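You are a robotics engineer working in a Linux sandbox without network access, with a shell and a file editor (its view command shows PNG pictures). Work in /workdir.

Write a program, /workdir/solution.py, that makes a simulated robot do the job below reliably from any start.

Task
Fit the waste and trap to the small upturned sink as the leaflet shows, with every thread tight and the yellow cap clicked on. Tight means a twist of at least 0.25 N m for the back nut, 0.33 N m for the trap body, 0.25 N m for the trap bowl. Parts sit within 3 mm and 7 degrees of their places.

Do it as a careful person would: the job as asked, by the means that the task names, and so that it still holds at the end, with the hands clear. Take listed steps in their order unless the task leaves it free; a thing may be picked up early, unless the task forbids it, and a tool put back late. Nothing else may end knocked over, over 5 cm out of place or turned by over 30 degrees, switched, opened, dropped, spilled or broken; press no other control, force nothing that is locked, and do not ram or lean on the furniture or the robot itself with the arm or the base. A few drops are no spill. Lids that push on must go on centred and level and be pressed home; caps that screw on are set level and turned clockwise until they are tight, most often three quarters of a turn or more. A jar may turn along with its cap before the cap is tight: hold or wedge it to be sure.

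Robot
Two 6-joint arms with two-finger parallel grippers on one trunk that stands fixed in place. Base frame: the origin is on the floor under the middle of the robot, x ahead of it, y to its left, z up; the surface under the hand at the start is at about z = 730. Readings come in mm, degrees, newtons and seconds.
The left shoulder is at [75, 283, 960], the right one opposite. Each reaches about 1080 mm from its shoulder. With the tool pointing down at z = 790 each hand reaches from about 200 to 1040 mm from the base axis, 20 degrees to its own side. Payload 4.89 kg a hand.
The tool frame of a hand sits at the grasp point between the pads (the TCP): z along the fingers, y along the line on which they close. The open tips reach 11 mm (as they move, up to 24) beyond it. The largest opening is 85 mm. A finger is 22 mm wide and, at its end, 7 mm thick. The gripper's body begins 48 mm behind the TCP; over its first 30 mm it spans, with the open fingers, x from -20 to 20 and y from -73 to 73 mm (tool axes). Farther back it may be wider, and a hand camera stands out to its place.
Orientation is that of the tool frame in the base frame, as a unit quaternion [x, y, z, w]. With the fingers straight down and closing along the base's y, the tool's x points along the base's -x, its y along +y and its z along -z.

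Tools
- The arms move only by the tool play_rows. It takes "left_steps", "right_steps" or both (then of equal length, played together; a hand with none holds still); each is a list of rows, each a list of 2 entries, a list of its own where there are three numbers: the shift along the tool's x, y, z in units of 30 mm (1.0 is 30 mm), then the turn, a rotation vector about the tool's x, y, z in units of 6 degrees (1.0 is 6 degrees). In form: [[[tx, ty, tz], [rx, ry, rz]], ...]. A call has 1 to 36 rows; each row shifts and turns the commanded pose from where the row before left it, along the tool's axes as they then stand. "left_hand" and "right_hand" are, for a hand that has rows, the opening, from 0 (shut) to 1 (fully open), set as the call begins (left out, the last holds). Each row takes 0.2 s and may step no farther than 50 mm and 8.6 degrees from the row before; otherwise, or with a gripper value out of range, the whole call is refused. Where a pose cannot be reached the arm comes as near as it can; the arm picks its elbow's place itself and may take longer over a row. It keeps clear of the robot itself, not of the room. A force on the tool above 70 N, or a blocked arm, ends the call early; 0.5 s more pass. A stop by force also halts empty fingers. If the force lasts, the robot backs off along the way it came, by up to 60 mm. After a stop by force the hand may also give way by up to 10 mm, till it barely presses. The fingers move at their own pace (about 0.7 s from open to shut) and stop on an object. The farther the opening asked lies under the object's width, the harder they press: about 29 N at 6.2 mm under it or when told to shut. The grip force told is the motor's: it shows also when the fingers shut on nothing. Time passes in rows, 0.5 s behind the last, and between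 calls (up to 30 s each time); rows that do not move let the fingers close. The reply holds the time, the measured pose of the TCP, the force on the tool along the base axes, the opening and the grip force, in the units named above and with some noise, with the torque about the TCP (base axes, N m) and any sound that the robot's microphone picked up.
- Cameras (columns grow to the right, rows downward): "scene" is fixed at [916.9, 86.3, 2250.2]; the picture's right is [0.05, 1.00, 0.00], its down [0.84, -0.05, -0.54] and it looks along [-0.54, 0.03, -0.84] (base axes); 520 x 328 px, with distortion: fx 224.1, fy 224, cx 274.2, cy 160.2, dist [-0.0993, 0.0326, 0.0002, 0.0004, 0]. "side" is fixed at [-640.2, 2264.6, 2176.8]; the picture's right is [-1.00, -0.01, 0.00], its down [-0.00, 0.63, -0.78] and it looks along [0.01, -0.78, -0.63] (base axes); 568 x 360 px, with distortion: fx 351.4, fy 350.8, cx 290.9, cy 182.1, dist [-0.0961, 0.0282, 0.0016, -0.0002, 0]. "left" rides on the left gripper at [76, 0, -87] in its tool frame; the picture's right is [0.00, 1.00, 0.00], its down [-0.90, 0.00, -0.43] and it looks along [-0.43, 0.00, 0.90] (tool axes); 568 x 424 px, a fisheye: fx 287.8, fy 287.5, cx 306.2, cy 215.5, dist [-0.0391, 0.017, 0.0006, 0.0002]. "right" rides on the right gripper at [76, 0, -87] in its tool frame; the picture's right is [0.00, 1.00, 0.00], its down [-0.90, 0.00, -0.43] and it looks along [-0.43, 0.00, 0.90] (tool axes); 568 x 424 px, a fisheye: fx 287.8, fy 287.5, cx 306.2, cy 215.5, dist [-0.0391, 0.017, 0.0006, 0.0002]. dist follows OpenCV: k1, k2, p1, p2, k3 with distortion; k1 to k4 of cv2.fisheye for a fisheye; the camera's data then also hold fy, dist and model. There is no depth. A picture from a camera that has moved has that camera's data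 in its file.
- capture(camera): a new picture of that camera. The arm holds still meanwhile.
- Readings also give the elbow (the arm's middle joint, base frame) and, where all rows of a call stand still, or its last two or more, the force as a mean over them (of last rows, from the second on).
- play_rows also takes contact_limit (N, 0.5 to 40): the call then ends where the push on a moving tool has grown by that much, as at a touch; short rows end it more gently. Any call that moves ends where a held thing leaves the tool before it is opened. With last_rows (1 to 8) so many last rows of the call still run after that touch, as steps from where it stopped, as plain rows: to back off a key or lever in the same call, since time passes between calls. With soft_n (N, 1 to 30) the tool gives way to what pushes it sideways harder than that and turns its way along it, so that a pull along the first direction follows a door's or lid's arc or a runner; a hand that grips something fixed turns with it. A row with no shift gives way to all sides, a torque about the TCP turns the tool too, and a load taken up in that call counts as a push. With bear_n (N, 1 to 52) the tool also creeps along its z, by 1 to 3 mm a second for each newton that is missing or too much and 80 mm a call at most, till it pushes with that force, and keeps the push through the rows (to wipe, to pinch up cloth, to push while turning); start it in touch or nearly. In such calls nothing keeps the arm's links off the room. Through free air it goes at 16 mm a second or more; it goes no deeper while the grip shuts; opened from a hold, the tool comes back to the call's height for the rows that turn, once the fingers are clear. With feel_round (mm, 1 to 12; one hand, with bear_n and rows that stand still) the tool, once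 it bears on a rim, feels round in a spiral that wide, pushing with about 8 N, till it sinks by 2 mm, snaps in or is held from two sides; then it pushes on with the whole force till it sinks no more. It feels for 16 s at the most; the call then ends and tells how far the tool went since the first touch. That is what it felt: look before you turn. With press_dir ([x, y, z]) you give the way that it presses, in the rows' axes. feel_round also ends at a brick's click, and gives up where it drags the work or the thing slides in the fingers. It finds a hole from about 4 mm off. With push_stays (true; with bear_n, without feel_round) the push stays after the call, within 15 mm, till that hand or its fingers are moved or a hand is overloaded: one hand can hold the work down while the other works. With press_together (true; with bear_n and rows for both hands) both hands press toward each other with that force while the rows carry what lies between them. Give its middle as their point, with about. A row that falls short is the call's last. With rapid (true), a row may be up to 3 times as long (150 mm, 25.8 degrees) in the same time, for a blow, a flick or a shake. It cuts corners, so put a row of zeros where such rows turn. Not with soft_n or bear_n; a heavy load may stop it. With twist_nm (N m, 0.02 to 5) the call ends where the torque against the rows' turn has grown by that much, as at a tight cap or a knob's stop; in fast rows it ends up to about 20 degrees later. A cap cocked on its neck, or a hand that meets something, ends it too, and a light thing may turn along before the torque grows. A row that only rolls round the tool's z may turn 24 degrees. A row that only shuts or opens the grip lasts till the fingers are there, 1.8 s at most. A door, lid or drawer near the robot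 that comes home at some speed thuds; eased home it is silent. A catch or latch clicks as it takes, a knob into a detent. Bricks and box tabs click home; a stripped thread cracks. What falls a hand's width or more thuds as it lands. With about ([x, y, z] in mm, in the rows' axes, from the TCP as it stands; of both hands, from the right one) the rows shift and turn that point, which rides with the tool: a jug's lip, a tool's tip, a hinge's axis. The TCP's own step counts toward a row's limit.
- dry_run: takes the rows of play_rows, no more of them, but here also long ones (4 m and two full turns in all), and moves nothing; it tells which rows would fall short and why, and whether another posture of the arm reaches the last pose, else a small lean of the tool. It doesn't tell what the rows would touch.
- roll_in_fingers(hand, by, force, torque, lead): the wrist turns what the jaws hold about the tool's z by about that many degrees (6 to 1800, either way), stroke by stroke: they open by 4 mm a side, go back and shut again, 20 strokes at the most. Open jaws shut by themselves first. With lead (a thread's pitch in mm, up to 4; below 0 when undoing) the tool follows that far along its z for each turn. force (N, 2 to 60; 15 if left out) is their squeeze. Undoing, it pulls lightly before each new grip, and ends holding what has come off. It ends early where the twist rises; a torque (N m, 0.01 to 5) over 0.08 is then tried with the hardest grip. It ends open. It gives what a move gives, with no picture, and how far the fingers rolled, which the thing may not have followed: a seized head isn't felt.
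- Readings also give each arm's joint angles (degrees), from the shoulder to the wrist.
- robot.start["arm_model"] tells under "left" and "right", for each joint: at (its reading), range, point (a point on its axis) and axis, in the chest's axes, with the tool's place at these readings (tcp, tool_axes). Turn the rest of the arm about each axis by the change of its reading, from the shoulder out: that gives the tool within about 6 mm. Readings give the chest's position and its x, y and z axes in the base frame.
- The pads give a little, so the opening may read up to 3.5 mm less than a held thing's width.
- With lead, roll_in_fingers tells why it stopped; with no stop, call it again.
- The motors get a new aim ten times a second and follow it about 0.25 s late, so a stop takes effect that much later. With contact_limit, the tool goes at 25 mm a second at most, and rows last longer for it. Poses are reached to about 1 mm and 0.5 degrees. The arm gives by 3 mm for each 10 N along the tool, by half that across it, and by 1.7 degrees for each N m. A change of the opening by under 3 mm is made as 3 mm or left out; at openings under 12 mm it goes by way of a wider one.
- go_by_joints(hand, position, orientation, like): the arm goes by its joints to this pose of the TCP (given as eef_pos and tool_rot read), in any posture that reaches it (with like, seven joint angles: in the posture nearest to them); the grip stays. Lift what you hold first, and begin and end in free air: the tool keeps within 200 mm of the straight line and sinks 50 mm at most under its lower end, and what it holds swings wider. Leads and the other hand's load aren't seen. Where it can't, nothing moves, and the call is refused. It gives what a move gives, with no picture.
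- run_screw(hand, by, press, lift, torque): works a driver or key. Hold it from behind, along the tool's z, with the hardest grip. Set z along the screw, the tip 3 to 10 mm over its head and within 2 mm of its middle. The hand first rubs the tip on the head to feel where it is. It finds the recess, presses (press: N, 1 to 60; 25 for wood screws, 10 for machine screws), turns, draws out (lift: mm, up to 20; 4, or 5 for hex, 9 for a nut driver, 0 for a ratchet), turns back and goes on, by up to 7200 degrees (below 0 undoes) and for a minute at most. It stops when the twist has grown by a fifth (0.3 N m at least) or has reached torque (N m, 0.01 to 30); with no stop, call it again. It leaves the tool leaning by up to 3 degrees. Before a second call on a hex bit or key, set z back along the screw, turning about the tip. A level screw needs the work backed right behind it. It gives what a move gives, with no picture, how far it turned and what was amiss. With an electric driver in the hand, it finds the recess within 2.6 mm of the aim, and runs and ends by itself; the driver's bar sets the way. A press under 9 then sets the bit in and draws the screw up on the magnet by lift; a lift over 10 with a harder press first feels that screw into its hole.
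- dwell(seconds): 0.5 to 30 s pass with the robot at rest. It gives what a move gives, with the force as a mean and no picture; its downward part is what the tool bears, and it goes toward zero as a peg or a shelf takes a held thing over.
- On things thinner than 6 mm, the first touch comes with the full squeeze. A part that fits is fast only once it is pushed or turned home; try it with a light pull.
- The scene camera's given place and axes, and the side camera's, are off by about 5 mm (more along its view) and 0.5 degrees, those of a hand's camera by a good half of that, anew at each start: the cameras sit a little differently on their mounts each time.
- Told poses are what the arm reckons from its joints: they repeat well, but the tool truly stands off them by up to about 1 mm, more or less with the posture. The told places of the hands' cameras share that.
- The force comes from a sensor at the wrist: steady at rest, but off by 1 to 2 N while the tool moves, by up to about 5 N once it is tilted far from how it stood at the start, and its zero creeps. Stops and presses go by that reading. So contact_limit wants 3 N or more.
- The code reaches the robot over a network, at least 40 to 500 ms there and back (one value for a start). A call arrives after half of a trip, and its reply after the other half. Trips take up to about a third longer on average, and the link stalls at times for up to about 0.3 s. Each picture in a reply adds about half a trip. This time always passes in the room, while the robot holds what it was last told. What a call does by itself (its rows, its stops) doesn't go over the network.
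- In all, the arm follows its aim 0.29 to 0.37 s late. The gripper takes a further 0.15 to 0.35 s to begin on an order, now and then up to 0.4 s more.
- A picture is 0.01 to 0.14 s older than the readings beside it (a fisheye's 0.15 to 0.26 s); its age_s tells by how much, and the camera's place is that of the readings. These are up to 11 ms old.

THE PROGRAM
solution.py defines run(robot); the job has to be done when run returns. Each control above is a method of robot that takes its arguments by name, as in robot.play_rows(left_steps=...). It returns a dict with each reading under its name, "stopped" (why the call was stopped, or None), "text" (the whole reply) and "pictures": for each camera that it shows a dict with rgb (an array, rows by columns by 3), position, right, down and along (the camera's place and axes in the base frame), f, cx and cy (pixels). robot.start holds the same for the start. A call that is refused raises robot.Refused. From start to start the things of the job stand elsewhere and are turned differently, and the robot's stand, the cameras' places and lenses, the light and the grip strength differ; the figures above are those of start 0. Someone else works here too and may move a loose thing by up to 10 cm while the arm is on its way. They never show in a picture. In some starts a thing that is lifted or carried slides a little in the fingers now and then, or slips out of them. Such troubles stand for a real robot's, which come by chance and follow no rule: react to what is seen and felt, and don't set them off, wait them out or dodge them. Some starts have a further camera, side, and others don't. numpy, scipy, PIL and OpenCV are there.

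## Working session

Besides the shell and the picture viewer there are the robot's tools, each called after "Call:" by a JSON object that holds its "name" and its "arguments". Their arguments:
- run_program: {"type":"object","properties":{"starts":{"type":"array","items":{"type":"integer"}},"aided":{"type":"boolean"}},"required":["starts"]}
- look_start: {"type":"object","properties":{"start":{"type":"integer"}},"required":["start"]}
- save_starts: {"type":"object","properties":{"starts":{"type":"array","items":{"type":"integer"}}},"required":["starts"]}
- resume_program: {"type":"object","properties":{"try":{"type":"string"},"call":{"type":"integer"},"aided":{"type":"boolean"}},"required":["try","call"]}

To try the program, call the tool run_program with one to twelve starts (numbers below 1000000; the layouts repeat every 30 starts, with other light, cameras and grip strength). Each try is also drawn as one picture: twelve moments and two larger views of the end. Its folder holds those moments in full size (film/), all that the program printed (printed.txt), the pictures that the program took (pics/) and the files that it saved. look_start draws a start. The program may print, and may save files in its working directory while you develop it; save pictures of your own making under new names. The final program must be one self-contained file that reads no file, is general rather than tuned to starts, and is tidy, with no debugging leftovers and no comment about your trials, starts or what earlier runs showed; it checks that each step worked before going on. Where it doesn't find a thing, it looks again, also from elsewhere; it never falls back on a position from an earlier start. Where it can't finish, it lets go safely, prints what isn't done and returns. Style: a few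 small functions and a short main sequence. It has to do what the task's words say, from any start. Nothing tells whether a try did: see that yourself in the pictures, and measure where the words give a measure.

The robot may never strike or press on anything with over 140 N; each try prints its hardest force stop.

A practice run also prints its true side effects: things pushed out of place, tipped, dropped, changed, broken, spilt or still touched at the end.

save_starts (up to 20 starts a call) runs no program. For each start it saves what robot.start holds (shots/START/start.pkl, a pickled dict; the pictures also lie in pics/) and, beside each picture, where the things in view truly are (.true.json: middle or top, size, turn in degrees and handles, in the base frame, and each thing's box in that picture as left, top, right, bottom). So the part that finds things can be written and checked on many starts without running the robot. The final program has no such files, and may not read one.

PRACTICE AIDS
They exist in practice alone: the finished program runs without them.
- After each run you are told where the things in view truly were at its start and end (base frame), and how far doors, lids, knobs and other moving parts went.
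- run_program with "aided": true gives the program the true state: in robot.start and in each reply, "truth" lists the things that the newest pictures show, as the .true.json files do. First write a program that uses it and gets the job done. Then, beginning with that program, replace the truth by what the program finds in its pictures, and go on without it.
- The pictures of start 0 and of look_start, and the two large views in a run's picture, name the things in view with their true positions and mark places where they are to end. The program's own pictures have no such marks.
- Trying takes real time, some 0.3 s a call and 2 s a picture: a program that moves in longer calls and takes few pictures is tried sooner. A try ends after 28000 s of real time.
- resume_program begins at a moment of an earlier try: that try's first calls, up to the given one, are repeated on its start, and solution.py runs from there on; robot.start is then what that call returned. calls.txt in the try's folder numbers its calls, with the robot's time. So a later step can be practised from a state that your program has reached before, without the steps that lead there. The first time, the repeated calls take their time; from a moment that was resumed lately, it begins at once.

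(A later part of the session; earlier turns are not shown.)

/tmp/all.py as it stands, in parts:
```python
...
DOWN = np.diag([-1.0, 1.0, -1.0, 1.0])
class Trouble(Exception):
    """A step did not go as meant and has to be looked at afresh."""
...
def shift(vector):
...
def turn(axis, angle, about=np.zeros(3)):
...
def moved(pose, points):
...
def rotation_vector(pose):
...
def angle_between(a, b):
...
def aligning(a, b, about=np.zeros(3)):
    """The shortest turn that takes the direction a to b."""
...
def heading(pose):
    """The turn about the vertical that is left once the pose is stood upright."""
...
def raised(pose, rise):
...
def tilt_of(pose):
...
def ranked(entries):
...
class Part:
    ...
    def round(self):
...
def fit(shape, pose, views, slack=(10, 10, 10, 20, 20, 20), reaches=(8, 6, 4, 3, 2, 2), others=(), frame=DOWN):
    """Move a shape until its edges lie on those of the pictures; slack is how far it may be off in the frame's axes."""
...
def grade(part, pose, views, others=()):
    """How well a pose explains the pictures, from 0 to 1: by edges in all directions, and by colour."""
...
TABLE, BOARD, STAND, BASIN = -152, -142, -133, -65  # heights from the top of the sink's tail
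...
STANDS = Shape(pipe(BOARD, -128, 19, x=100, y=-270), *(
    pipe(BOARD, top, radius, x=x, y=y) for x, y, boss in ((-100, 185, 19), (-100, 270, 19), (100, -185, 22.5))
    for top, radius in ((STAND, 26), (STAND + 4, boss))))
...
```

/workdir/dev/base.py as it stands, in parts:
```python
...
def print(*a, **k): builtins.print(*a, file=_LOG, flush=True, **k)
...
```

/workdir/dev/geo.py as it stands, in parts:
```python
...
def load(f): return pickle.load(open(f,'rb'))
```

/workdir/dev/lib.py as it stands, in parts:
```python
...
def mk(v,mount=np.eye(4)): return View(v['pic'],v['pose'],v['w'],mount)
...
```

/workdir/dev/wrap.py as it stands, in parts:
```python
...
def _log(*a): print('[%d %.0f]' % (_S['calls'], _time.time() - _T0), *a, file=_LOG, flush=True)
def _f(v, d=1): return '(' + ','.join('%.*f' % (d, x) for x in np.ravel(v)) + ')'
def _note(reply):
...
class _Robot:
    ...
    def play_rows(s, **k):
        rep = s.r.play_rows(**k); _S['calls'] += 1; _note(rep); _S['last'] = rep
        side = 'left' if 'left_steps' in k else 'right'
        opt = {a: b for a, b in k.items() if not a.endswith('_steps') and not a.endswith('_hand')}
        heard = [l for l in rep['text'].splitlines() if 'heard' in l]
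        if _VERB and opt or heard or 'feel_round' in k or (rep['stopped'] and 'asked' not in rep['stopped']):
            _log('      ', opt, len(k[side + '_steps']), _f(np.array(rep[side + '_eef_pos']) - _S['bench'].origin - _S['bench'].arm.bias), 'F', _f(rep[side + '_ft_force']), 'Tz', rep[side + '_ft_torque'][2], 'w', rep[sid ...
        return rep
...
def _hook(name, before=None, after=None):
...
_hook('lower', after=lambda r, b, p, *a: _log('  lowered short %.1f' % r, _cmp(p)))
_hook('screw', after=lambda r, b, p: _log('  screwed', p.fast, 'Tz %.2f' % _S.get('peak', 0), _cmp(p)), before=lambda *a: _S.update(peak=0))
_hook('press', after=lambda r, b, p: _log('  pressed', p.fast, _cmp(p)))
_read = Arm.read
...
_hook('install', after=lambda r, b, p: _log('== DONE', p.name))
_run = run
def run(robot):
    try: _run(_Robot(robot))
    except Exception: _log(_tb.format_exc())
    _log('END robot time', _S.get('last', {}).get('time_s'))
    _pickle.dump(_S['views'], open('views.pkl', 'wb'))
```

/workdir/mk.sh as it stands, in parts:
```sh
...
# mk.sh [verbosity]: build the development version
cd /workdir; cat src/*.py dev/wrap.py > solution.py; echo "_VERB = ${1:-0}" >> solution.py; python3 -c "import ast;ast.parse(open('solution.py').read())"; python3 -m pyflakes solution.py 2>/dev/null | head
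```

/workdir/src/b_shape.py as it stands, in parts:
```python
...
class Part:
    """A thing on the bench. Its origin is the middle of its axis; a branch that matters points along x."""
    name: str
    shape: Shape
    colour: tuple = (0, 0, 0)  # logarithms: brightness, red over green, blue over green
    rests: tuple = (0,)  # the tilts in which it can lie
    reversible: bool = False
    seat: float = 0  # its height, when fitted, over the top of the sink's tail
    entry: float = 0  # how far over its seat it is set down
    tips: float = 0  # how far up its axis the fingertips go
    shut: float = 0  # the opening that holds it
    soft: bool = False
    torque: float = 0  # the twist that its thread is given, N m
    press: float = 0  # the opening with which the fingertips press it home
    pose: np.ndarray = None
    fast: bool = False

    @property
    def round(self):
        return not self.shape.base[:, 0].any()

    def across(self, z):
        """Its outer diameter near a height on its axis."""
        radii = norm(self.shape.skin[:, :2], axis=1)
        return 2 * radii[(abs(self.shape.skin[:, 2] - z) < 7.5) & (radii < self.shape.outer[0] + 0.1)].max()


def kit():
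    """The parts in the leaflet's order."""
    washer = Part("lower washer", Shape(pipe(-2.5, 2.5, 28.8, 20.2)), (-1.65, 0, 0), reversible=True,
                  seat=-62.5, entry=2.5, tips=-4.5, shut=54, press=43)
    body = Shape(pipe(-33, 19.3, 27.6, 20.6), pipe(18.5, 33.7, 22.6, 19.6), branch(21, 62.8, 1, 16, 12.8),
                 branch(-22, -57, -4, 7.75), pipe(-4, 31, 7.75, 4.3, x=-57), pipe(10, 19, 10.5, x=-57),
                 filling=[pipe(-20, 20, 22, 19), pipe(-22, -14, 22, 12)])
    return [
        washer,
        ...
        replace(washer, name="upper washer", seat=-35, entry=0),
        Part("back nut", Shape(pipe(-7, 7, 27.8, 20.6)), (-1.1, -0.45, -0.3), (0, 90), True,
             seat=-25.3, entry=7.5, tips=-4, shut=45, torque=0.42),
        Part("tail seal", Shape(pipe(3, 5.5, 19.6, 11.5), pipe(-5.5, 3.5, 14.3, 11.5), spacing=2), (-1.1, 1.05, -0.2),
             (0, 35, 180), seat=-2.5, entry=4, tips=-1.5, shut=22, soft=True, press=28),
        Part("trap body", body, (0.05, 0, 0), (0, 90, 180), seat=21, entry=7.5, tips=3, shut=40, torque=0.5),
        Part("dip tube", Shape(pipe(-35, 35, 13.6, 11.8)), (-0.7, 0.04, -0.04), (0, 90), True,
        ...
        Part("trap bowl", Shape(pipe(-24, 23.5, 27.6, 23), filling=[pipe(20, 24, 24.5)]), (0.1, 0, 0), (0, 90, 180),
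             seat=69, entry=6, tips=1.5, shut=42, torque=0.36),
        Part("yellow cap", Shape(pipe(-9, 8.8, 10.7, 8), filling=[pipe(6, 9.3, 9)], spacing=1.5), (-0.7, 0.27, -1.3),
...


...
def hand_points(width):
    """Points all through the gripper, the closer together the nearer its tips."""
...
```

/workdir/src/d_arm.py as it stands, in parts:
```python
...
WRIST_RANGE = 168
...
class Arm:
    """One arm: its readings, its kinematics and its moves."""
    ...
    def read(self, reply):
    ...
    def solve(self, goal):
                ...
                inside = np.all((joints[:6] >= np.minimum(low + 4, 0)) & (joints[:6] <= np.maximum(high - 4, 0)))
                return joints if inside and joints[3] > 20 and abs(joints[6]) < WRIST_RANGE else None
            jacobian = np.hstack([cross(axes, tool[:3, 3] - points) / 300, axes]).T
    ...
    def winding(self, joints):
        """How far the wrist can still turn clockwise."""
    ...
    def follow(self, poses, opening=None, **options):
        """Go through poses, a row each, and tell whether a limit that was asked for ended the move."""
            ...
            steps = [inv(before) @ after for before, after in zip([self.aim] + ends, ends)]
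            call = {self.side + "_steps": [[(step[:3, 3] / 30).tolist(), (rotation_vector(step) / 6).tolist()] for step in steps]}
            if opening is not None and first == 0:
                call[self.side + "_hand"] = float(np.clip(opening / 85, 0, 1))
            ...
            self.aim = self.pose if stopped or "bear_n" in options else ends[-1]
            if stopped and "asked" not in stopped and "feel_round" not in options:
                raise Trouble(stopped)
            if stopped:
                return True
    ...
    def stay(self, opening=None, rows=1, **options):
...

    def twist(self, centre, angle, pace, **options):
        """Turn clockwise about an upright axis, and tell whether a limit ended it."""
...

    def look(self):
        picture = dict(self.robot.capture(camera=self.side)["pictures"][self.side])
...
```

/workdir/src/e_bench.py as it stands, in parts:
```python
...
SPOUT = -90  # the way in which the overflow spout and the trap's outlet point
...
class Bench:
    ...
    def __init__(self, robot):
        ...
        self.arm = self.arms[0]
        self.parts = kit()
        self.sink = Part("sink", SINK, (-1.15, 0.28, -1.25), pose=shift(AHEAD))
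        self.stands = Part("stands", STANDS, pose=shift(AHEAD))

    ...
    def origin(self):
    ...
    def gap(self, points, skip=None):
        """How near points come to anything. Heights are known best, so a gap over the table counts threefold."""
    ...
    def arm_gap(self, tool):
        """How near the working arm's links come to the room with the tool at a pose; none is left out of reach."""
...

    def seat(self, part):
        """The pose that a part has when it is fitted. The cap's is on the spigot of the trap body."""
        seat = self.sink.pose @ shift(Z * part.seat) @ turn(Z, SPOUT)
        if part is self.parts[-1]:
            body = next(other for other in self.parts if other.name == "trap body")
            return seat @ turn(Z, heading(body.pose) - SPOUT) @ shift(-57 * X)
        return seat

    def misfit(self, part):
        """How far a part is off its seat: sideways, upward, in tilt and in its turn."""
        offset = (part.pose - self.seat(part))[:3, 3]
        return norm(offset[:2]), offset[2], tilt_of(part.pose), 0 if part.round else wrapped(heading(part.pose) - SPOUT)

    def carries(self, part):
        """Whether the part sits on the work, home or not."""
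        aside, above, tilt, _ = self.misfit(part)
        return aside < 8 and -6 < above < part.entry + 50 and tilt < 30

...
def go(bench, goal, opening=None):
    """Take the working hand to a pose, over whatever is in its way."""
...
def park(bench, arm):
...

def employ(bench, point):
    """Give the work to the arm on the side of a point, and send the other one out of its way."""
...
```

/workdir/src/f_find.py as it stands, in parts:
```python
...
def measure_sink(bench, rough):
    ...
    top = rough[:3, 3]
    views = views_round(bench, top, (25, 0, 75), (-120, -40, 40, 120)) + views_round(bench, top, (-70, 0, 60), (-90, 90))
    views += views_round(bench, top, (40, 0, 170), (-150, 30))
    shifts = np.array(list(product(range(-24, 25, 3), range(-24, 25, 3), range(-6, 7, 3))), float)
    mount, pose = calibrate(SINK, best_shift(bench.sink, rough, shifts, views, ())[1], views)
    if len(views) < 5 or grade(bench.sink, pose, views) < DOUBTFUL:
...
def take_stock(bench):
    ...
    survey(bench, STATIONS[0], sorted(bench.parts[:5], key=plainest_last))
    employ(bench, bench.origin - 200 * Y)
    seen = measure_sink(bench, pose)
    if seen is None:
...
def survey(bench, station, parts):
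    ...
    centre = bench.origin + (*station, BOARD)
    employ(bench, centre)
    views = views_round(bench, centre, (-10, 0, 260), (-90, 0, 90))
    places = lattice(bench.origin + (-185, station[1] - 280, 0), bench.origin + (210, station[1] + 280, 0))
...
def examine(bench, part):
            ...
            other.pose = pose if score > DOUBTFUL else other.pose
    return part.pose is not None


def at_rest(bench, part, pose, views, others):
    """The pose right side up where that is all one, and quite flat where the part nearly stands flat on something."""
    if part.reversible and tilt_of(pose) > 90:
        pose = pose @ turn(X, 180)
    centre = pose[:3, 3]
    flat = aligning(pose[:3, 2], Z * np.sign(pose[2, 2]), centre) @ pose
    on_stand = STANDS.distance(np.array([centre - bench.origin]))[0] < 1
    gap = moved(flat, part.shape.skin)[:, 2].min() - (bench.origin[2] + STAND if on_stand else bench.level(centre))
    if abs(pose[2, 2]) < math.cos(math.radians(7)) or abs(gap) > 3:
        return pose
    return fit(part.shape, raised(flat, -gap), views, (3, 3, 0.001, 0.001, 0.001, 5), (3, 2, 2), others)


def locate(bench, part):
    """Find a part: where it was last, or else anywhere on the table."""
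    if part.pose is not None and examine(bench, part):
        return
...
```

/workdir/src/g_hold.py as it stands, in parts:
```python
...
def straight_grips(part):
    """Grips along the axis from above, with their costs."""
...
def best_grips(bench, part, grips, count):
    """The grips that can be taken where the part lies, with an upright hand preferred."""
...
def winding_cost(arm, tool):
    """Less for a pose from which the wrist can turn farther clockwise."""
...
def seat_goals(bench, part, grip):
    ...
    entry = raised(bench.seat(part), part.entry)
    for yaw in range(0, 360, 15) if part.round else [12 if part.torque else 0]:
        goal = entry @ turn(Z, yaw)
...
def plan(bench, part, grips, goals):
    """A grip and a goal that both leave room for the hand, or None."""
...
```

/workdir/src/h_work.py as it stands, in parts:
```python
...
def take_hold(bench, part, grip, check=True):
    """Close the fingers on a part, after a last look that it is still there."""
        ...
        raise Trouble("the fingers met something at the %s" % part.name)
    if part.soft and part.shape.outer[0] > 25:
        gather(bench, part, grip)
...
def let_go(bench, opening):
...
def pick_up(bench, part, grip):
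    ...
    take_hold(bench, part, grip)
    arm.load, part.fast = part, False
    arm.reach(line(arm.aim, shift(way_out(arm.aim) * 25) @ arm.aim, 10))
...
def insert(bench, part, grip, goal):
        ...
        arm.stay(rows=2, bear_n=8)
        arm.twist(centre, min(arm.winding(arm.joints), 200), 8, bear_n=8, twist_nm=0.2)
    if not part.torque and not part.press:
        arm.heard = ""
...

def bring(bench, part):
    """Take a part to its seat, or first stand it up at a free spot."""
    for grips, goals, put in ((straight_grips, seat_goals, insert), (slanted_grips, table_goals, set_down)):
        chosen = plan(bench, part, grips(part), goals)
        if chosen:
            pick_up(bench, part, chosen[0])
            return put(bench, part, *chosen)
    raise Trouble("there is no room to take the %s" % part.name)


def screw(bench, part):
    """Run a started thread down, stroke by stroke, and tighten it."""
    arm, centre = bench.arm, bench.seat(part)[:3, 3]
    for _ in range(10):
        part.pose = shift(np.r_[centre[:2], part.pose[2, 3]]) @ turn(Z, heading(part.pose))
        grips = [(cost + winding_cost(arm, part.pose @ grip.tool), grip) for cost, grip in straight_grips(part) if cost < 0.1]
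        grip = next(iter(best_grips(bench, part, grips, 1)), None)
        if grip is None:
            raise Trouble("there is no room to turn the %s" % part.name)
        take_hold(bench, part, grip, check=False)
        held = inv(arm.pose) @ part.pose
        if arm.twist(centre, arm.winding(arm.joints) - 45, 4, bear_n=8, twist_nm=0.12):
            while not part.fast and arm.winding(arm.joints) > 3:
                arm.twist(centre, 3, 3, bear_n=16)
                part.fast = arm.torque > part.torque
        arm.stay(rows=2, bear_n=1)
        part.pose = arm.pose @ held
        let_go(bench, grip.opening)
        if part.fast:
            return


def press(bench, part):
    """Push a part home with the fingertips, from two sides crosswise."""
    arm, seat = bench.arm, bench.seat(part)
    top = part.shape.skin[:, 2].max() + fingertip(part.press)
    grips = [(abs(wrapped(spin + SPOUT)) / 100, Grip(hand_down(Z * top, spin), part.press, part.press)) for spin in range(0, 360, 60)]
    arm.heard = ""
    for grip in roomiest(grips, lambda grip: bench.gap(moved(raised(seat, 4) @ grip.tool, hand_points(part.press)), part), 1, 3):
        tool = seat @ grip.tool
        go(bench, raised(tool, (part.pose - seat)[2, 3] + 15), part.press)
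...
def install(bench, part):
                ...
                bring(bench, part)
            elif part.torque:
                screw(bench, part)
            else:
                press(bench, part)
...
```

```bash
cd /workdir; python3 - <<'E'
def sub(f,a,b):
    s=open(f).read(); assert s.count(a)==1,(f,a,s.count(a)); open(f,'w').write(s.replace(a,b))
# arm
sub('src/d_arm.py','''                return joints if inside and joints[3] > 20 and abs(joints[6]) < WRIST_RANGE else None''',
'''                off_shoulder = norm((points[6] - points[0])[:2]) > 232
                return joints if inside and off_shoulder and joints[3] > 20 and abs(joints[6]) < WRIST_RANGE else None''')
s=open('src/d_arm.py').read()
i,j=s.index('    def twist('),s.index('    def look(')
s=s[:i]+'''    def twist(self, angle, **options):
        """Roll clockwise about the fingers, and tell whether a limit ended it."""
        count = math.ceil(abs(angle) / 18)
        return self.follow([self.aim @ turn(Z, angle * k / count) for k in range(1, count + 1)], **options)

'''+s[j:]
open('src/d_arm.py','w').write(s)
# kit
sub('src/b_shape.py','tips=-4, shut=45, torque=0.42','tips=-3, shut=45, torque=0.34')
sub('src/b_shape.py','shut=40, torque=0.5','shut=40, torque=0.44')
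sub('src/b_shape.py','shut=42, torque=0.36','shut=42, torque=0.32')
sub('src/b_shape.py','''    fast: bool = False
''','''    turned: float = 0  # how far it has been screwed on
    fast: bool = False  # whether it has been felt to be tight, or heard to click
''')
# bench
s=open('src/e_bench.py').read()
i,j=s.index('    def seat('),s.index('    def carries(')
s=s[:i]+'''    def seat(self, part):
        """The pose that a part has when it is fitted: the body in line with the collar, the cap on the body's spigot."""
        guide = {self.body: self.collar, self.cap: self.body}.get(part)
        yaw = heading(guide.pose) if guide and guide.pose is not None else SPOUT
        return self.sink.pose @ turn(Z, yaw) @ shift([-57 * (part is self.cap), 0, part.seat])

    def misfit(self, part):
        """How far a part is off its seat: sideways, upward, in tilt and in its turn."""
        off = inv(self.seat(part)) @ part.pose
        return norm(off[:2, 3]), off[2, 3], tilt_of(off), 0 if part.round else heading(off)

'''+s[j:]
s=s.replace('''        self.parts = kit()
''','''        self.parts = kit()
        self.collar, self.body, self.trap_seal, self.cap = (self.parts[k] for k in (1, 5, 7, 9))
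''')
s=s.replace('''        aside, above, tilt, _ = self.misfit(part)
        return aside''','''        if part.pose is None:
            return False
        aside, above, tilt, _ = self.misfit(part)
        return aside''')
i=s.index('def employ(')
s=s[:i]+'''def employ(bench, arm):
    """Give the work to one arm, and send the other out of its way."""
    if arm is not bench.arm:
        park(bench, bench.arm)
        bench.arm = arm


def arms_for(bench, point):
    """The arms, first the one on the side of a point; over the sink, first the one at work."""
    aside = (point - bench.sink.pose[:3, 3])[:2]
    return sorted(bench.arms, key=lambda arm: -arm.outward * aside[1] if norm(aside) > 90 else arm is not bench.arm)


def views_round(bench, point, offset=(-60, 0, 95), yaws=(-110, 0, 110), lean=0):
    """Pictures of a point from several sides. It lies at the offset from the TCP, or as near it as room and reach allow."""
    views = []
    for yaw in sorted(yaws, reverse=heading(bench.arm.pose @ DOWN) > 0):
        pose = shift(point) @ turn(Z, yaw) @ turn(Y, -lean) @ DOWN
        goals = (raised(pose, rise) @ shift(-X * ahead - offset) for rise in range(0, 160, 15) for ahead in (0, 45, -45, 90))
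        goal = next((goal for goal in goals if bench.gap(moved(goal, hand_points(85))) > 15 and bench.arm_gap(goal) > 5), None)
        if goal is not None:
            go(bench, goal, 85)
            views.append(bench.arm.look())
    return views
'''
open('src/e_bench.py','w').write(s)
# finding
sub('src/f_find.py','''    views = views_round(bench, top, (25, 0, 75), (-120, -40, 40, 120)) + views_round(bench, top, (-70, 0, 60), (-90, 90))
    views += views_round(bench, top, (40, 0, 170), (-150, 30))
''','''    views = views_round(bench, top, (25, 0, 75), (-120, -40, 40, 120))
    views += views_round(bench, top, (25, 0, 75), (-130, -60, 60, 130), lean=30)
    views += views_round(bench, top, (0, 0, 160), (-90, 30))
''')
sub('src/f_find.py',"    employ(bench, bench.origin - 200 * Y)\n","    employ(bench, right)\n")
sub('src/f_find.py',"""    employ(bench, centre)
    views = views_round(bench, centre, (-10""","""    employ(bench, arms_for(bench, centre)[0])
    views = views_round(bench, centre, (-10""")
sub('src/f_find.py',"""    employ(bench, centre)
    views, others""","""    employ(bench, arms_for(bench, centre)[0])
    views, others""")
sub('src/f_find.py',"""    return part.pose is not None

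""",'''    if bench.carries(part):
        follow_work(bench, part, views)
    return part.pose is not None


def follow_work(bench, newest, views):
    """The sink is light and slides a little: put it, with what it carries, where the pictures show it."""
    work = [bench.sink] + [part for part in bench.parts if bench.carries(part)]
    guide = bench.body if bench.body.turned and bench.body in work else bench.sink
    for thing in (guide, bench.collar):
        if thing in work:
            beside = [other for other in work if other is not thing]
            pose = fit(thing.shape, thing.pose, views, (2, 2, 0.001, 0.001, 0.001, 4), (6, 4, 3, 2, 2), beside)
            step = shift((pose - bench.sink.pose)[:3, 3] * (1, 1, 0) * (thing is guide))
            for other in work:
                other.pose = other.pose if other is newest else step @ other.pose
            thing.pose = bench.sink.pose if thing is bench.sink else pose

''')
sub('src/g_hold.py',"[12 if part.torque else 0]","[11 if part.torque else 0]")
# work
s=open('src/h_work.py').read()
s=s.replace("if part.soft and part.shape.outer[0] > 25:","if part is bench.trap_seal:")
s=s.replace("arm.load, part.fast = part, False","arm.load, part.turned, part.fast = part, 0, False")
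s=s.replace('''        arm.twist(centre, min(arm.winding(arm.joints), 200), 8, bear_n=8, twist_nm=0.2)
    if not part.torque and not part.press:''','''        part.turned = min(arm.winding(arm.joints), 120)
        arm.twist(part.turned, bear_n=8, twist_nm=0.3)
    if part is bench.cap:''')
i,j=s.index('def bring('),s.index('def press(')
s=s[:i]+'''def bring(bench, part):
    """Take a part to its seat, or first stand it up at a free spot."""
    for arm in arms_for(bench, part.pose[:3, 3]):
        employ(bench, arm)
        for grips, goals, put in ((straight_grips, seat_goals, insert), (slanted_grips, table_goals, set_down)):
            chosen = plan(bench, part, grips(part), goals)
            if chosen:
                pick_up(bench, part, chosen[0])
                return put(bench, part, *chosen)
    raise Trouble("there is no room to take the %s" % part.name)


def stroke(arm, part, zero):
    """Turn the held part as far as the wrist goes: briskly, then in small steps near the end of its three turns."""
    brisk = min(arm.winding(arm.joints) - 2, 1040 - part.turned)
    if brisk > 0:
        part.turned = 1040 if arm.twist(brisk, bear_n=8, twist_nm=0.3) else part.turned + brisk
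    while part.turned >= 1040 and not part.fast and arm.winding(arm.joints) > 5:
        arm.twist(2.5 if arm.torque - zero > 0.13 else 5, bear_n=24)
        part.fast = arm.torque - zero > part.torque


def screw(bench, part):
    """Run a started thread down, stroke by stroke, and tighten it."""
    arm, centre = bench.arm, bench.seat(part)[:2, 3]
    for _ in range(10):
        part.pose = shift([*centre, part.pose[2, 3]]) @ turn(Z, heading(part.pose))
        grips = [(cost + winding_cost(arm, part.pose @ grip.tool), grip) for cost, grip in straight_grips(part) if cost < 0.1]
        grip = next(iter(best_grips(bench, part, grips, 1)), None)
        if grip is None:
            raise Trouble("there is no room to turn the %s" % part.name)
        zero = arm.torque
        take_hold(bench, part, grip, check=False)
        held = inv(arm.pose) @ part.pose
        stroke(arm, part, zero)
        arm.stay(rows=2, bear_n=1)
        part.pose = arm.pose @ held
        let_go(bench, grip.opening)
        centre = part.pose[:2, 3]
        if part.fast:
            return


'''+s[j:]
s=s.replace('''            elif part.torque:
                screw(bench, part)
''','''            elif part.torque and part.fast:
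                break
            elif part.torque:
                screw(bench, part)
''')
open('src/h_work.py','w').write(s)
s=open('dev/wrap.py').read()
s=s.replace("_hook('press',","_hook('follow_work', before=lambda b, *a: _S.update(sk=b.sink.pose), after=lambda r, b, *a: _log('  work moved', _f((b.sink.pose - _S['sk'])[:2, 3]), 'err', _f((b.sink.pose[:3, 3] - _S['truth']['small upturned sink'][0]['centre'])[:2]) + ' sinkyaw %.0f' % _S['truth']['small upturned sink'][0]['yaw'] if _S['truth'] else '', 'collar %.1f' % heading(b.collar.pose) + (' true %.0f' % _S['truth']['overflow collar'][0]['yaw'] if _S['truth'] else '') if b.carries(b.collar) else ''))\n_hook('press',")
s=s.replace("_hook('screw', after=lambda r, b, p: _log('  screwed', p.fast,","_tw = Arm.twist\ndef _tw2(a, angle, **k):\n    r = _tw(a, angle, **k); _S['tq'] = _S.get('tq', []) + [(angle, a.torque)]; return r\nArm.twist = _tw2\n_hook('insert', before=lambda *a: _S.update(tq=[]))\n_hook('screw', after=lambda r, b, p: _log('  screwed', p.fast, 'total %.0f' % sum(a for a, t in _S['tq']), [t for a, t in _S['tq'][-7:]],")
open('dev/wrap.py','w').write(s)
E
./mk.sh 0
cat > lg.sh <<'E'
#!/bin/bash
# lg.sh start [pattern]: the newest log of a start
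d=$(ls -d /workdir/runs/*_start$1 | tail -1); sed "s/'//g; s/^\[\([0-9]*\) [0-9]*\]/\1/; s/-0\.0/0/g; s/0\.0\([,)]\)/0\1/g" $d/log.txt | grep -E "${2:-.}" | cut -c1-${3:-170}
E
chmod +x lg.sh
```

```text
(no output)
```

Call:
{"name": "run_program", "arguments": {"starts": [11,0,20], "aided": true}}

```text
start 11: the program ran to its end; ended at 1063 s after 490 calls; force stops 0; side effects: none; picture: runs/034_start11/film.png
truly, at the start (base frame, mm): rubber washer middle [320.0, 70.0, 751.0], turned -90.0 degrees; overflow collar middle [431.0, 70.0, 751.0], turned 0.0 degrees; rubber washer middle [320.0, 155.0, 751.0], turned -90.0 degrees; tail seal middle [567.0, 50.0, 745.0], turned 115.0 degrees; dip tube middle [552.0, -394.0, 775.0], turned 59.0 degrees; trap seal middle [520.0, -300.0, 751.0], turned -90.0 degrees; back nut middle [447.0, 163.0, 747.0], turned 38.0 degrees; trap body middle [320.0, -340.0, 773.0], turned -90.0 degrees; trap bowl middle [428.0, -466.0, 754.0], turned 8.0 degrees; blanking cap middle [393.0, -368.0, 749.0], turned -65.0 degrees; small upturned sink middle [420.0, -115.0, 811.0], turned -90.0 degrees; wooden parts board middle [420.0, -115.0, 742.0], turned -90.0 degrees; waste leaflet middle [714.0, -139.0, 863.0], turned -87.0 degrees
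truly, at the end (base frame, mm): rubber washer middle [419.0, -116.0, 820.0], turned -74.0 degrees; overflow collar middle [419.0, -132.0, 834.0], turned -89.0 degrees; rubber washer middle [419.0, -116.0, 847.0], turned -63.0 degrees; tail seal middle [418.0, -116.0, 880.0], turned 119.0 degrees; dip tube middle [419.0, -116.0, 925.0], turned 60.0 degrees; trap seal middle [520.0, -300.0, 751.0], turned -105.0 degrees; back nut middle [419.0, -116.0, 857.0], turned 153.0 degrees; trap body middle [419.0, -112.0, 903.0], turned -92.0 degrees; trap bowl middle [428.0, -466.0, 754.0], turned 8.0 degrees; blanking cap middle [393.0, -368.0, 749.0], turned -65.0 degrees
Not fitted: trap seal, trap bowl, yellow cap (stopped in row 1 (right hand): the held thing left the tool; the commanded pose is now the measured one).

start 0: the program ran to its end; ended at 1283 s after 568 calls; force stops 0; side effects: none; picture: runs/034_start0/film.png
truly, at the start (base frame, mm): rubber washer middle [470.0, 120.0, 751.0], turned -90.0 degrees; overflow collar middle [598.0, 134.0, 751.0], turned 71.0 degrees; rubber washer middle [470.0, 205.0, 751.0], turned -90.0 degrees; tail seal middle [692.0, 121.0, 745.0], turned -24.0 degrees; dip tube middle [421.0, -277.0, 775.0], turned -121.0 degrees; trap seal middle [670.0, -250.0, 751.0], turned -90.0 degrees; back nut middle [655.0, 278.0, 742.0], turned 21.0 degrees; trap body middle [450.0, -366.0, 766.0], turned -36.0 degrees; trap bowl middle [589.0, -268.0, 764.0], turned 178.0 degrees; blanking cap middle [627.0, -357.0, 749.0], turned 175.0 degrees; small upturned sink middle [570.0, -65.0, 811.0], turned -90.0 degrees; wooden parts board middle [570.0, -65.0, 742.0], turned -90.0 degrees; palm brush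 middle [780.0, 675.0, 774.0], turned 90.0 degrees
truly, at the end (base frame, mm): rubber washer middle [573.0, -70.0, 847.0], turned -52.0 degrees; overflow collar middle [571.0, -85.0, 834.0], turned -96.0 degrees; rubber washer middle [572.0, -69.0, 820.0], turned -50.0 degrees; tail seal middle [572.0, -69.0, 880.0], turned -33.0 degrees; dip tube middle [573.0, -69.0, 925.0], turned -121.0 degrees; trap seal middle [640.0, -295.0, 747.0], turned -107.0 degrees; back nut middle [573.0, -69.0, 857.0], turned 58.0 degrees; trap body middle [573.0, -66.0, 903.0], turned -97.0 degrees; trap bowl middle [587.0, -269.0, 764.0], turned 178.0 degrees; blanking cap middle [624.0, -358.0, 749.0], turned 175.0 degrees
Not fitted: trap seal, trap bowl, yellow cap (stopped in row 1 (right hand): the held thing left the tool; the commanded pose is now the measured one).

start 20: the program ran to its end; ended at 1200 s after 535 calls; force stops 0; side effects: none; picture: runs/034_start20/film.png
truly, at the start (base frame, mm): rubber washer middle [320.0, 120.0, 751.0], turned -90.0 degrees; overflow collar middle [431.0, 120.0, 751.0], turned 0.0 degrees; rubber washer middle [320.0, 205.0, 751.0], turned -90.0 degrees; tail seal middle [520.0, 122.0, 745.0], turned -115.0 degrees; dip tube middle [423.0, -259.0, 775.0], turned 33.0 degrees; trap seal middle [520.0, -250.0, 751.0], turned -90.0 degrees; back nut middle [425.0, 295.0, 737.0], turned -138.0 degrees; trap body middle [253.0, -318.0, 763.0], turned 107.0 degrees; trap bowl middle [422.0, -424.0, 754.0], turned -33.0 degrees; blanking cap middle [385.0, -332.0, 749.0], turned -144.0 degrees; small upturned sink middle [420.0, -65.0, 811.0], turned -90.0 degrees; waste leaflet middle [711.0, -133.0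, 863.0], turned -87.0 degrees; wooden parts board middle [420.0, -65.0, 742.0], turned -90.0 degrees
truly, at the end (base frame, mm): rubber washer middle [422.0, -60.0, 820.0], turned -77.0 degrees; overflow collar middle [421.0, -77.0, 834.0], turned -94.0 degrees; rubber washer middle [422.0, -60.0, 847.0], turned -169.0 degrees; tail seal middle [422.0, -61.0, 880.0], turned -121.0 degrees; dip tube middle [422.0, -60.0, 925.0], turned 33.0 degrees; trap seal middle [524.0, -243.0, 752.0], turned -96.0 degrees; back nut middle [422.0, -61.0, 857.0], turned 29.0 degrees; trap body middle [422.0, -57.0, 903.0], turned -95.0 degrees; trap bowl middle [422.0, -424.0, 754.0], turned -33.0 degrees; blanking cap middle [387.0, -331.0, 749.0], turned -143.0 degrees
Not fitted: trap seal, trap bowl, yellow cap (stopped in row 1 (right hand): the held thing left the tool; the commanded pose is now the measured one).
```

```bash
cd /workdir; for s in 11 0 20; do echo "--- $s"; ./lg.sh $s 'cal|lowered|screwed|work moved.*collar|TROUBLE|examine trap body|table_goals' 140 | grep -v "work moved (0\?\.\?[0-2]\?,0\?\.\?[0-2]\?)" | awk '!/TROUBLE/ || c++<2'; done
```

```text
--- 11
21 cal 9 start (-3.0,-1.2,-2.7) (420,-114.8,881.7) mount (3.4,1.2,-5.3) grade 0.69 [[420, -115.0, 811.0]]
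48 cal 10 start (0.1,-1.5,-5.6) (419.9,-116.3,881.4) mount (-0.6,3.1,-2.8) grade 0.67 [[420, -115.0, 811.0]]
89   lowered short 2.8 (0.4,-0.1,-57.2) t0 err(0.4,0.1,-0.4) tt2
113   lowered short 1.6 (0.5,0.1,-47.0) t0 y-90 err(0.4,0.8,0.8) tt1 ty-90
137   lowered short 36.1 (-0.1,0.5,1.1) t0 err(0,-0.3,0.8) tt1
147   work moved (0,0.8) err (0.1,0.2) sinkyaw -87 collar -87.2 true -87
163   lowered short 0.1 (-0.2,1.1,-17.7) t0 err(-0.2,0.3,0.1) tt0
174   work moved (0.2,0.4) err (0.3,0.5) sinkyaw -87 collar -87.0 true -87
211   screwed True total 1085 [0.06, 0.06, 0.14, 0.17, 0.2, 0.24, 0.37] Tz 0.37 (0,1.6,-26.8) t0 err(0,0.8,-2.1) tt0
218   work moved (-0.4,0.2) err (-0.1,0.8) sinkyaw -87 collar -87.5 true -88
233   lowered short 2.0 (-0.1,1.6,3.5) t0 err(0.9,-0.2,0.2) tt1
241   work moved (0.3,-0.4) err (0.2,0.4) sinkyaw -87 collar -87.7 true -88
248 examine trap body v80 0.54 (-100,-226.7,-109.0) t0 y-90 err(0,1.2,-0.3) tt0 ty-90 
258   lowered short 8.6 (-0.1,1.2,37.1) t0 y-77 err(0.3,0,-0.1) tt1 ty-77
270   work moved (0,-1.5) err (1.1,-0.1) sinkyaw -88 collar -89.5 true -89
270 examine trap body v85 0.57 (0.1,-0.3,28.4) t1 y164 err(-0.3,0.1,1.1) tt0 ty163 mis(0,7.4,1.4,-107.0)
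323   screwed True total 1098 [0.05, 0.05, 0.11, 0.19, 0.22, 0.23, 0.58] Tz 0.58 (-1.2,0.9,18.9) t1 y-93 err(0,0.8,-2.3) tt0 ty-92
329   work moved (-1.1,0.1) err (0,1.0) sinkyaw -89 collar -91.5 true -89
329 examine trap body v88 0.54 (-1.0,-0.2,21.7) t1 y-92 err(0.1,-0.3,0.4) tt0 ty-92 mis(0,0.7,0.9,-0.3)
345   lowered short -0.4 (-0.5,-0.2,42.6) t0 err(0.6,1.0,-0.6) tt0
366 !! TROUBLE in take_hold stopped in row 1 (right hand): the held thing left the tool; the commanded pose is now the measured one
381 !! TROUBLE in take_hold stopped in row 1 (right hand): the held thing left the tool; the commanded pose is now the measured one
--- 0
23 cal 10 start (0.3,0.5,0.2) (569.7,-64.5,881.8) mount (0.6,-0.7,-2.5) grade 0.63 [[570, -65.0, 811.0]]
50 cal 10 start (-1.1,-0.1,-5.6) (570.8,-64.4,881.4) mount (0.5,1.4,2.6) grade 0.67 [[570, -65.0, 811.0]]
85   lowered short 1.9 (0,-0.1,-58.2) t0 err(-0.4,0.4,-0.3) tt1
109   lowered short 1.5 (0.5,-0.6,-47.1) t0 y-90 err(-0.7,0.3,0.7) tt1 ty-90
117   work moved (-0.1,-0.3) err (-0.3,-0.1) sinkyaw -90 collar -89.3 true -89
133   lowered short 1.1 (0.3,-0.4,-33.9) t0 err(-0.1,0,-0.1) tt2
157   lowered short 1.1 (0.8,-0.4,-16.7) t0 err(0.5,0.1,1.1) tt0
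168   work moved (0.3,0.3) err (0.1,0.5) sinkyaw -90 collar -89.6 true -89
206   screwed True total 1085 [0.13, 0.14, 0.19, 0.26, 0.3, 0.31, 0.41] Tz 0.41 (1.5,-1.2,-29.4) t0 err(0.2,0.2,-4.6) tt0
212   work moved (1.2,-0.5) err (0.2,0.9) sinkyaw -90 collar -92.0 true -92
223 !! TROUBLE in take_hold stopped in row 1 (left hand): the held thing left the tool; the commanded pose is now the measured one
236 !! TROUBLE in take_hold the fingers missed the tail seal
266   lowered short 1.9 (1.7,-1.0,3.4) t0 err(-0.7,0.5,0.2) tt0
281 examine trap body v90 0.62 (-118.2,-302.3,-112.9) t91 y-13 err(-0.5,0.6,1.9) tt90 ty-36 
281   plan table_goals open 58 room 7.5 tilt 46 yaw 51 -> (-90,-280,-109) tilt 45 yaw 60 room 7.5
291   lowered short 1.7 (-90.1,-280.2,-107.3) t0 y-0 err(-0.1,1.3,1.5) tt1 ty0
299 examine trap body v95 0.59 (-90.5,-279.8,-109.0) t0 y-0 err(-0.5,0.7,-0.2) tt0 ty0 
309   lowered short 7.3 (1.8,-0.6,35.8) t0 y-81 err(-0.9,-0.5,-0.4) tt1 ty-81
321   work moved (1.7,-0.4) err (0,1.5) sinkyaw -91 collar -92.7 true -93
321 examine trap body v100 0.56 (3.3,-0.9,28.0) t1 y-146 err(-0.8,1.0,0.7) tt0 ty-146 mis(0,7.0,1.0,-53.2)
382   screwed True total 1098 [0.05, 0.08, 0.09, 0.21, 0.29, 0.4, 0.44] Tz 0.47 (3.9,-2.0,18.8) t0 y-98 err(-1.0,1.1,-2.4) tt0 ty-96
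388   work moved (1.0,-1.6) err (-0.1,0.9) sinkyaw -94 collar -94.9 true -96
388 examine trap body v103 0.56 (4.3,-2.6,21.8) t1 y-96 err(-0.8,0.6,0.6) tt0 ty-96 mis(0,0.8,0.7,-1.5)
404   lowered short 13.3 (3.9,-3.0,56.3) t0 err(-0.4,-0.5,0.1) tt0
414   work moved (-0.1,-0.1) err (-0.1,0.8) sinkyaw -94 collar -95.8 true -96
--- 20
21 cal 9 start (-1.3,1.5,-5.6) (420.3,-64.5,881.6) mount (-1.6,0,4.5) grade 0.65 [[420, -65.0, 811.0]]
48 cal 10 start (0.5,2.2,2.6) (419.8,-63.7,882.0) mount (-2.4,-2.0,-7.5) grade 0.63 [[420, -65.0, 811.0]]
89   lowered short 2.4 (0.2,-0.5,-57.6) t0 err(-0.5,0,0) tt2
113   lowered short 1.6 (0.5,0,-47.0) t0 y-90 err(-0.2,1.0,0.6) tt0 ty-90
121   work moved (-0.2,0.3) err (0.4,0.5) sinkyaw -90 collar -89.9 true -90
137   lowered short 1.0 (0.3,-0.1,-34.0) t0 err(0.6,0.4,-1.4) tt0
145   work moved (0.2,0.3) err (0.6,0.8) sinkyaw -90 collar -90.6 true -90
161   lowered short 4.2 (0.4,0.6,-13.6) t0 err(-0.3,0.1,1.0) tt0
173   work moved (0,0.6) err (0.6,0.5) sinkyaw -90 collar -90.8 true -91
212   screwed True total 1095 [0.13, 0.14, 0.24, 0.35, 0.29, 0.32, 0.36] Tz 0.36 (0.4,0.6,-27.7) t1 err(0.7,0.1,-3.1) tt0
234   lowered short 2.2 (0.7,0.9,3.7) t0 err(-0.1,0.4,0.3) tt0
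242   work moved (-0.2,-0.3) err (0.6,0.1) sinkyaw -90 collar -92.8 true -93
247 examine trap body v79 0.60 (-168.7,-250,-116.2) t78 y119 err(-0.7,1.0,1.7) tt78 ty107 
247   plan table_goals open 58 room 7.5 tilt 33 yaw 14 -> (-110,-240,-109) tilt 45 yaw -60 room 7.5
257   lowered short 0.7 (-110.1,-239.7,-108.3) t0 y45 err(0.3,2.8,-0.7) tt0 ty47
265 examine trap body v84 0.55 (-110.3,-242.0,-109.0) t0 y47 err(0.1,0.5,-0.4) tt0 ty47 
275   lowered short 10.3 (0.4,0.8,38.8) t0 y-82 err(0.3,0,1.4) tt3 ty-81
287   work moved (1.2,1.4) err (0.8,1.5) sinkyaw -91 collar -95.0 true -93
287 examine trap body v89 0.55 (1.5,2.0,28.8) t1 y-139 err(-0.2,0.3,1.3) tt0 ty-139 mis(0,7.8,1.3,-43.6)
348   screwed True total 1095 [0.1, 0.09, 0.14, 0.17, 0.26, 0.34, 0.48] Tz 0.48 (1.7,3.7,19.1) t0 y-96 err(1.3,0.8,-2.3) tt0 ty-95
354   work moved (-1.0,1.4) err (0.8,0.9) sinkyaw -92 collar -96.4 true -94
354 examine trap body v92 0.53 (0.5,3.4,22.1) t1 y-95 err(0,0.6,0.7) tt0 ty-95 mis(0,1.1,1.4,1.5)
370   lowered short 13.8 (1.2,3.6,56.8) t0 err(1.5,-0.9,-0.6) tt2
380   work moved (-0.1,0.1) err (0.6,1.0) sinkyaw -92 collar -96.4 true -94
392 !! TROUBLE in take_hold stopped in row 1 (right hand): the held thing left the tool; the commanded pose is now the measured one
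406 !! TROUBLE in take_hold stopped in row 1 (right hand): the held thing left the tool; the commanded pose is now the measured one
```

```bash
cd /workdir; python3 - <<'E'
s=open('dev/wrap.py').read()
s=s.replace("_run = run\ndef run(robot):\n    try: _run(_Robot(robot))",'''_STATES = {}
def _snap(b, part):
    _STATES[_S['calls']] = _pickle.dumps(dict(model=_S['start'], sink=b.sink.pose, stands=b.stands.pose, arm=b.arms.index(b.arm), k=b.parts.index(part),
        arms=[(a.mount, a.bias) for a in b.arms], parts=[(p.pose, p.turned, p.fast) for p in b.parts], calls=_S['calls']))
_hook('locate', before=_snap)
_run = run
def _resume(robot):
    global take_stock, install
    st = _pickle.loads(_RESUME); still = [[[0, 0, 0], [0, 0, 0]]]
    r = _Robot(robot); _S['calls'] = st['calls'] + 1
    r.start = dict(robot.play_rows(left_steps=still, right_steps=still), **st['model']); _S['start'] = st['model']; _note(r.start)
    def take_stock(b):
        b.sink.pose, b.stands.pose, b.arm = st['sink'], st['stands'], b.arms[st['arm']]
        for a, (m, bias) in zip(b.arms, st['arms']): a.mount, a.bias = m, bias; a.read(r.start); a.aim = a.pose
        for p, v in zip(b.parts, st['parts']): p.pose, p.turned, p.fast = v
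    inst = install
    def install(b, p):
        if st['k'] <= b.parts.index(p) <= st['k'] + _STEPS - 1: inst(b, p)
    _run(r)
def run(robot):
    try:
        if _RESUME: _resume(robot)
        else:
            _S['start'] = {k: robot.start[k] for k in ('arm_model', 'chest position')}
            _run(_Robot(robot))''')
s=s.replace("    _pickle.dump(_S['views'], open('views.pkl', 'wb'))","    _pickle.dump(_S['views'], open('views.pkl', 'wb')); _pickle.dump(_STATES, open('states.pkl', 'wb'))")
s=s.replace("if _VERB and opt or heard","if _VERB > 1 and len(k[side + '_steps']) < 3 or _VERB and opt or heard")
open('dev/wrap.py','w').write(s)
E
cat > mk.sh <<'E'
#!/bin/bash
# mk.sh [verbosity] [run call steps]: build the development version
cd /workdir; cat src/*.py dev/wrap.py > solution.py; echo "_VERB = ${1:-0}" >> solution.py
python3 - "$2" "$3" "${4:-10}" >> solution.py <<'P'
import sys,pickle
r,c,n=sys.argv[1:]
if not r: print('_RESUME = None')
else:
    S=pickle.load(open(f'runs/{r}/states.pkl','rb'))
    if int(c) not in S: print('states at',{k:pickle.loads(v)['k'] for k,v in S.items()},file=sys.stderr)
    print('_RESUME =',repr(S[int(c)])); print('_STEPS =',n)
P
python3 -c "import ast;ast.parse(open('solution.py').read())"
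E
cat > dev/mkstate.py <<'E'
# states for a run made before states were saved, from its views
import pickle,sys
r,call,k,armi=sys.argv[1],int(sys.argv[2]),int(sys.argv[3]),int(sys.argv[4])
V=pickle.load(open(f'/workdir/runs/{r}/views.pkl','rb')); n=int(r.split('start')[1])
s=pickle.load(open(f'/workdir/shots/{n}/start.pkl','rb'))
v=[v for v in V if v['call']>call][0]
mount={x['side']:x['mount'] for x in V}
import numpy as np,re
cal=[np.array(eval(m)) for m in re.findall(r'cal \d+ start \S+ (\S+) mount',open(f'/workdir/runs/{r}/log.txt').read())]
from lib import shift
st=dict(model={k:s[k] for k in ('arm_model','chest position')},sink=v['sink'],stands=shift(cal[0]),arm=armi,k=k,arms=[(mount['left'],np.zeros(3)),(mount['right'],cal[1]-cal[0])],parts=[(p,1080*(i in(3,5) and i<k),i in(3,5) and i<k) for i,p in enumerate(v['parts'].values())],calls=call)
pickle.dump({call:pickle.dumps(st)},open(f'/workdir/runs/{r}/states.pkl','wb'))
E
./lg.sh 11 'DONE dip|trap seal|TROUBLE' 120| head -8; ./lg.sh 0 'DONE dip|tail seal|TROUBLE' 120 | head -9;  ./lg.sh 20 'DONE dip'; ls shots | head -40 | tr '\n' ' '
```

```text
54   survey trap seal v24 0.50 (99.9,-185.1,-129.4) t2 err(-0.1,0.1,1.4) tt0
60 examine trap seal v29 0.55 (99.9,-185.0,-130.5) t0 err(-0.1,0.2,0.2) tt0 
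353 == DONE dip tube
359 examine trap seal v99 0.54 (100,-184.2,-128.0) t4 err(0.1,1.0,2.7) tt0 
366 !! TROUBLE in take_hold stopped in row 1 (right hand): the held thing left the tool; the commanded pose is now the m
374 examine trap seal v103 0.54 (100.3,-185.2,-130.5) t0 err(0.3,0,0.2) tt0 
381 !! TROUBLE in take_hold stopped in row 1 (right hand): the held thing left the tool; the commanded pose is now the m
389 examine trap seal v107 0.53 (98.8,-185.3,-127.8) t3 err(-1.2,-0.1,2.9) tt0 
218 examine tail seal v71 0.63 (122.0,185.9,-136.5) t0 err(-0.4,0.4,0.3) tt0 
223 !! TROUBLE in take_hold stopped in row 1 (left hand): the held thing left the tool; the commanded pose is now the me
231 examine tail seal v75 0.65 (121.2,186.4,-136.5) t0 err(-0.1,-0.1,0.3) tt0 
236 !! TROUBLE in take_hold the fingers missed the tail seal
244 examine tail seal v79 0.64 (123.3,186.3,-136.5) t0 err(-1.1,0.8,0.3) tt0 
249 !! TROUBLE in take_hold stopped in row 1 (left hand): the held thing left the tool; the commanded pose is now the me
257 examine tail seal v83 0.63 (123.1,186.7,-136.5) t0 err(-0.2,0.2,0.3) tt0 
274 examine tail seal v87 0.59 (1.3,-0.4,-0.5) t1 err(-1.1,0.1,1.3) tt0 mis(0.4,2.0,0.8,0)
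274 == DONE tail seal
380 == DONE dip tube
0 1 10 11 12 13 14 15 16 17 18 19 2 20 21 22 23 24 25 26 27 28 29 3 4 5 6 7 8 9 
```

```bash
cd /workdir; python3 - <<'E'
def sub(f,a,b):
    s=open(f).read(); assert s.count(a)==1,(f,a,s.count(a)); open(f,'w').write(s.replace(a,b))
sub('src/d_arm.py','''            call = {self.side + "_steps": [[(step[:3, 3] / 30).tolist(), (rotation_vector(step) / 6).tolist()] for step in steps]}
''','''            call = {self.side + "_steps": np.round([[step[:3, 3] / 30, rotation_vector(step) / 6] for step in steps], 5).tolist()}
''')
sub('src/d_arm.py','''            if stopped and "asked" not in stopped and "feel_round" not in options:
                raise Trouble(stopped)
''','''            if stopped and "asked" not in stopped and "feel_round" not in options and (self.load or "left the" not in stopped):
                raise Trouble(stopped)
''')
s=open('src/f_find.py').read()
i,j=s.index('def at_rest('),s.index('def locate(')
s=s[:i]+'''def at_rest(bench, part, pose, views, others):
    """The pose right side up where that is all one, and quite flat where the part looks to stand flat on something."""
    if part.reversible and tilt_of(pose) > 90:
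        pose = pose @ turn(X, 180)
    centre, options = pose[:3, 3], [(0.8 * grade(part, pose, views, others), pose)]
    flat = aligning(pose[:3, 2], Z * np.sign(pose[2, 2]), centre) @ pose
    on_stand = norm((STANDS.base + bench.origin - centre)[:, :2], axis=1).min() < 12
    for level in bench.origin[2] + np.array([STAND, STAND + 4]) if on_stand else [bench.level(centre)]:
        gap = moved(flat, part.shape.skin)[:, 2].min() - level
        if angle_between(pose[:3, 2], flat[:3, 2]) < 8 and abs(gap) < 4.5:
            resting = fit(part.shape, raised(flat, -gap), views, (3, 3, 0.001, 0.001, 0.001, 5), (3, 2, 2), others)
            options.append((grade(part, resting, views, others), resting))
    return ranked(options)[0][1]


'''+s[j:]
open('src/f_find.py','w').write(s)
E
cd dev; python3 mkstate.py 034_start11 353 7 1; python3 mkstate.py 034_start0 212 4 0; cd ..; ./mk.sh 2 034_start11 353 3; sed -n 352,354p runs/034_start11/calls.txt
```

```text
352 800.5 s play_rows
353 800.6 s capture
354 804.0 s play_rows
```

Call:
{"name": "resume_program", "arguments": {"try": "runs/034_start11", "call": 353, "aided": true}}

```text
start 11: the program ran to its end; ended at 1136 s after 179 calls; force stops 0; side effects: none; picture: runs/035_start11/film.png
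truly, at the start (base frame, mm): rubber washer middle [320.0, 70.0, 751.0], turned -90.0 degrees; overflow collar middle [431.0, 70.0, 751.0], turned 0.0 degrees; rubber washer middle [320.0, 155.0, 751.0], turned -90.0 degrees; tail seal middle [567.0, 50.0, 745.0], turned 115.0 degrees; dip tube middle [552.0, -394.0, 775.0], turned 59.0 degrees; trap seal middle [520.0, -300.0, 751.0], turned -90.0 degrees; back nut middle [447.0, 163.0, 747.0], turned 38.0 degrees; trap body middle [320.0, -340.0, 773.0], turned -90.0 degrees; trap bowl middle [428.0, -466.0, 754.0], turned 8.0 degrees; blanking cap middle [393.0, -368.0, 749.0], turned -65.0 degrees; small upturned sink middle [420.0, -115.0, 811.0], turned -90.0 degrees; wooden parts board middle [420.0, -115.0, 742.0], turned -90.0 degrees; waste leaflet middle [714.0, -139.0, 863.0], turned -87.0 degrees
truly, at the end (base frame, mm): rubber washer middle [425.0, -111.0, 820.0], turned -72.0 degrees; overflow collar middle [425.0, -128.0, 834.0], turned -88.0 degrees; rubber washer middle [424.0, -111.0, 847.0], turned -62.0 degrees; tail seal middle [424.0, -112.0, 880.0], turned 120.0 degrees; dip tube middle [425.0, -111.0, 925.0], turned 61.0 degrees; trap seal middle [421.0, -108.0, 934.0], turned -35.0 degrees; back nut middle [424.0, -111.0, 857.0], turned 154.0 degrees; trap body middle [424.0, -108.0, 903.0], turned -91.0 degrees; trap bowl middle [428.0, -466.0, 754.0], turned 8.0 degrees; blanking cap middle [403.0, -364.0, 749.0], turned -64.0 degrees
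Not fitted: trap seal, trap bowl, yellow cap (the fingers missed the trap seal).
```

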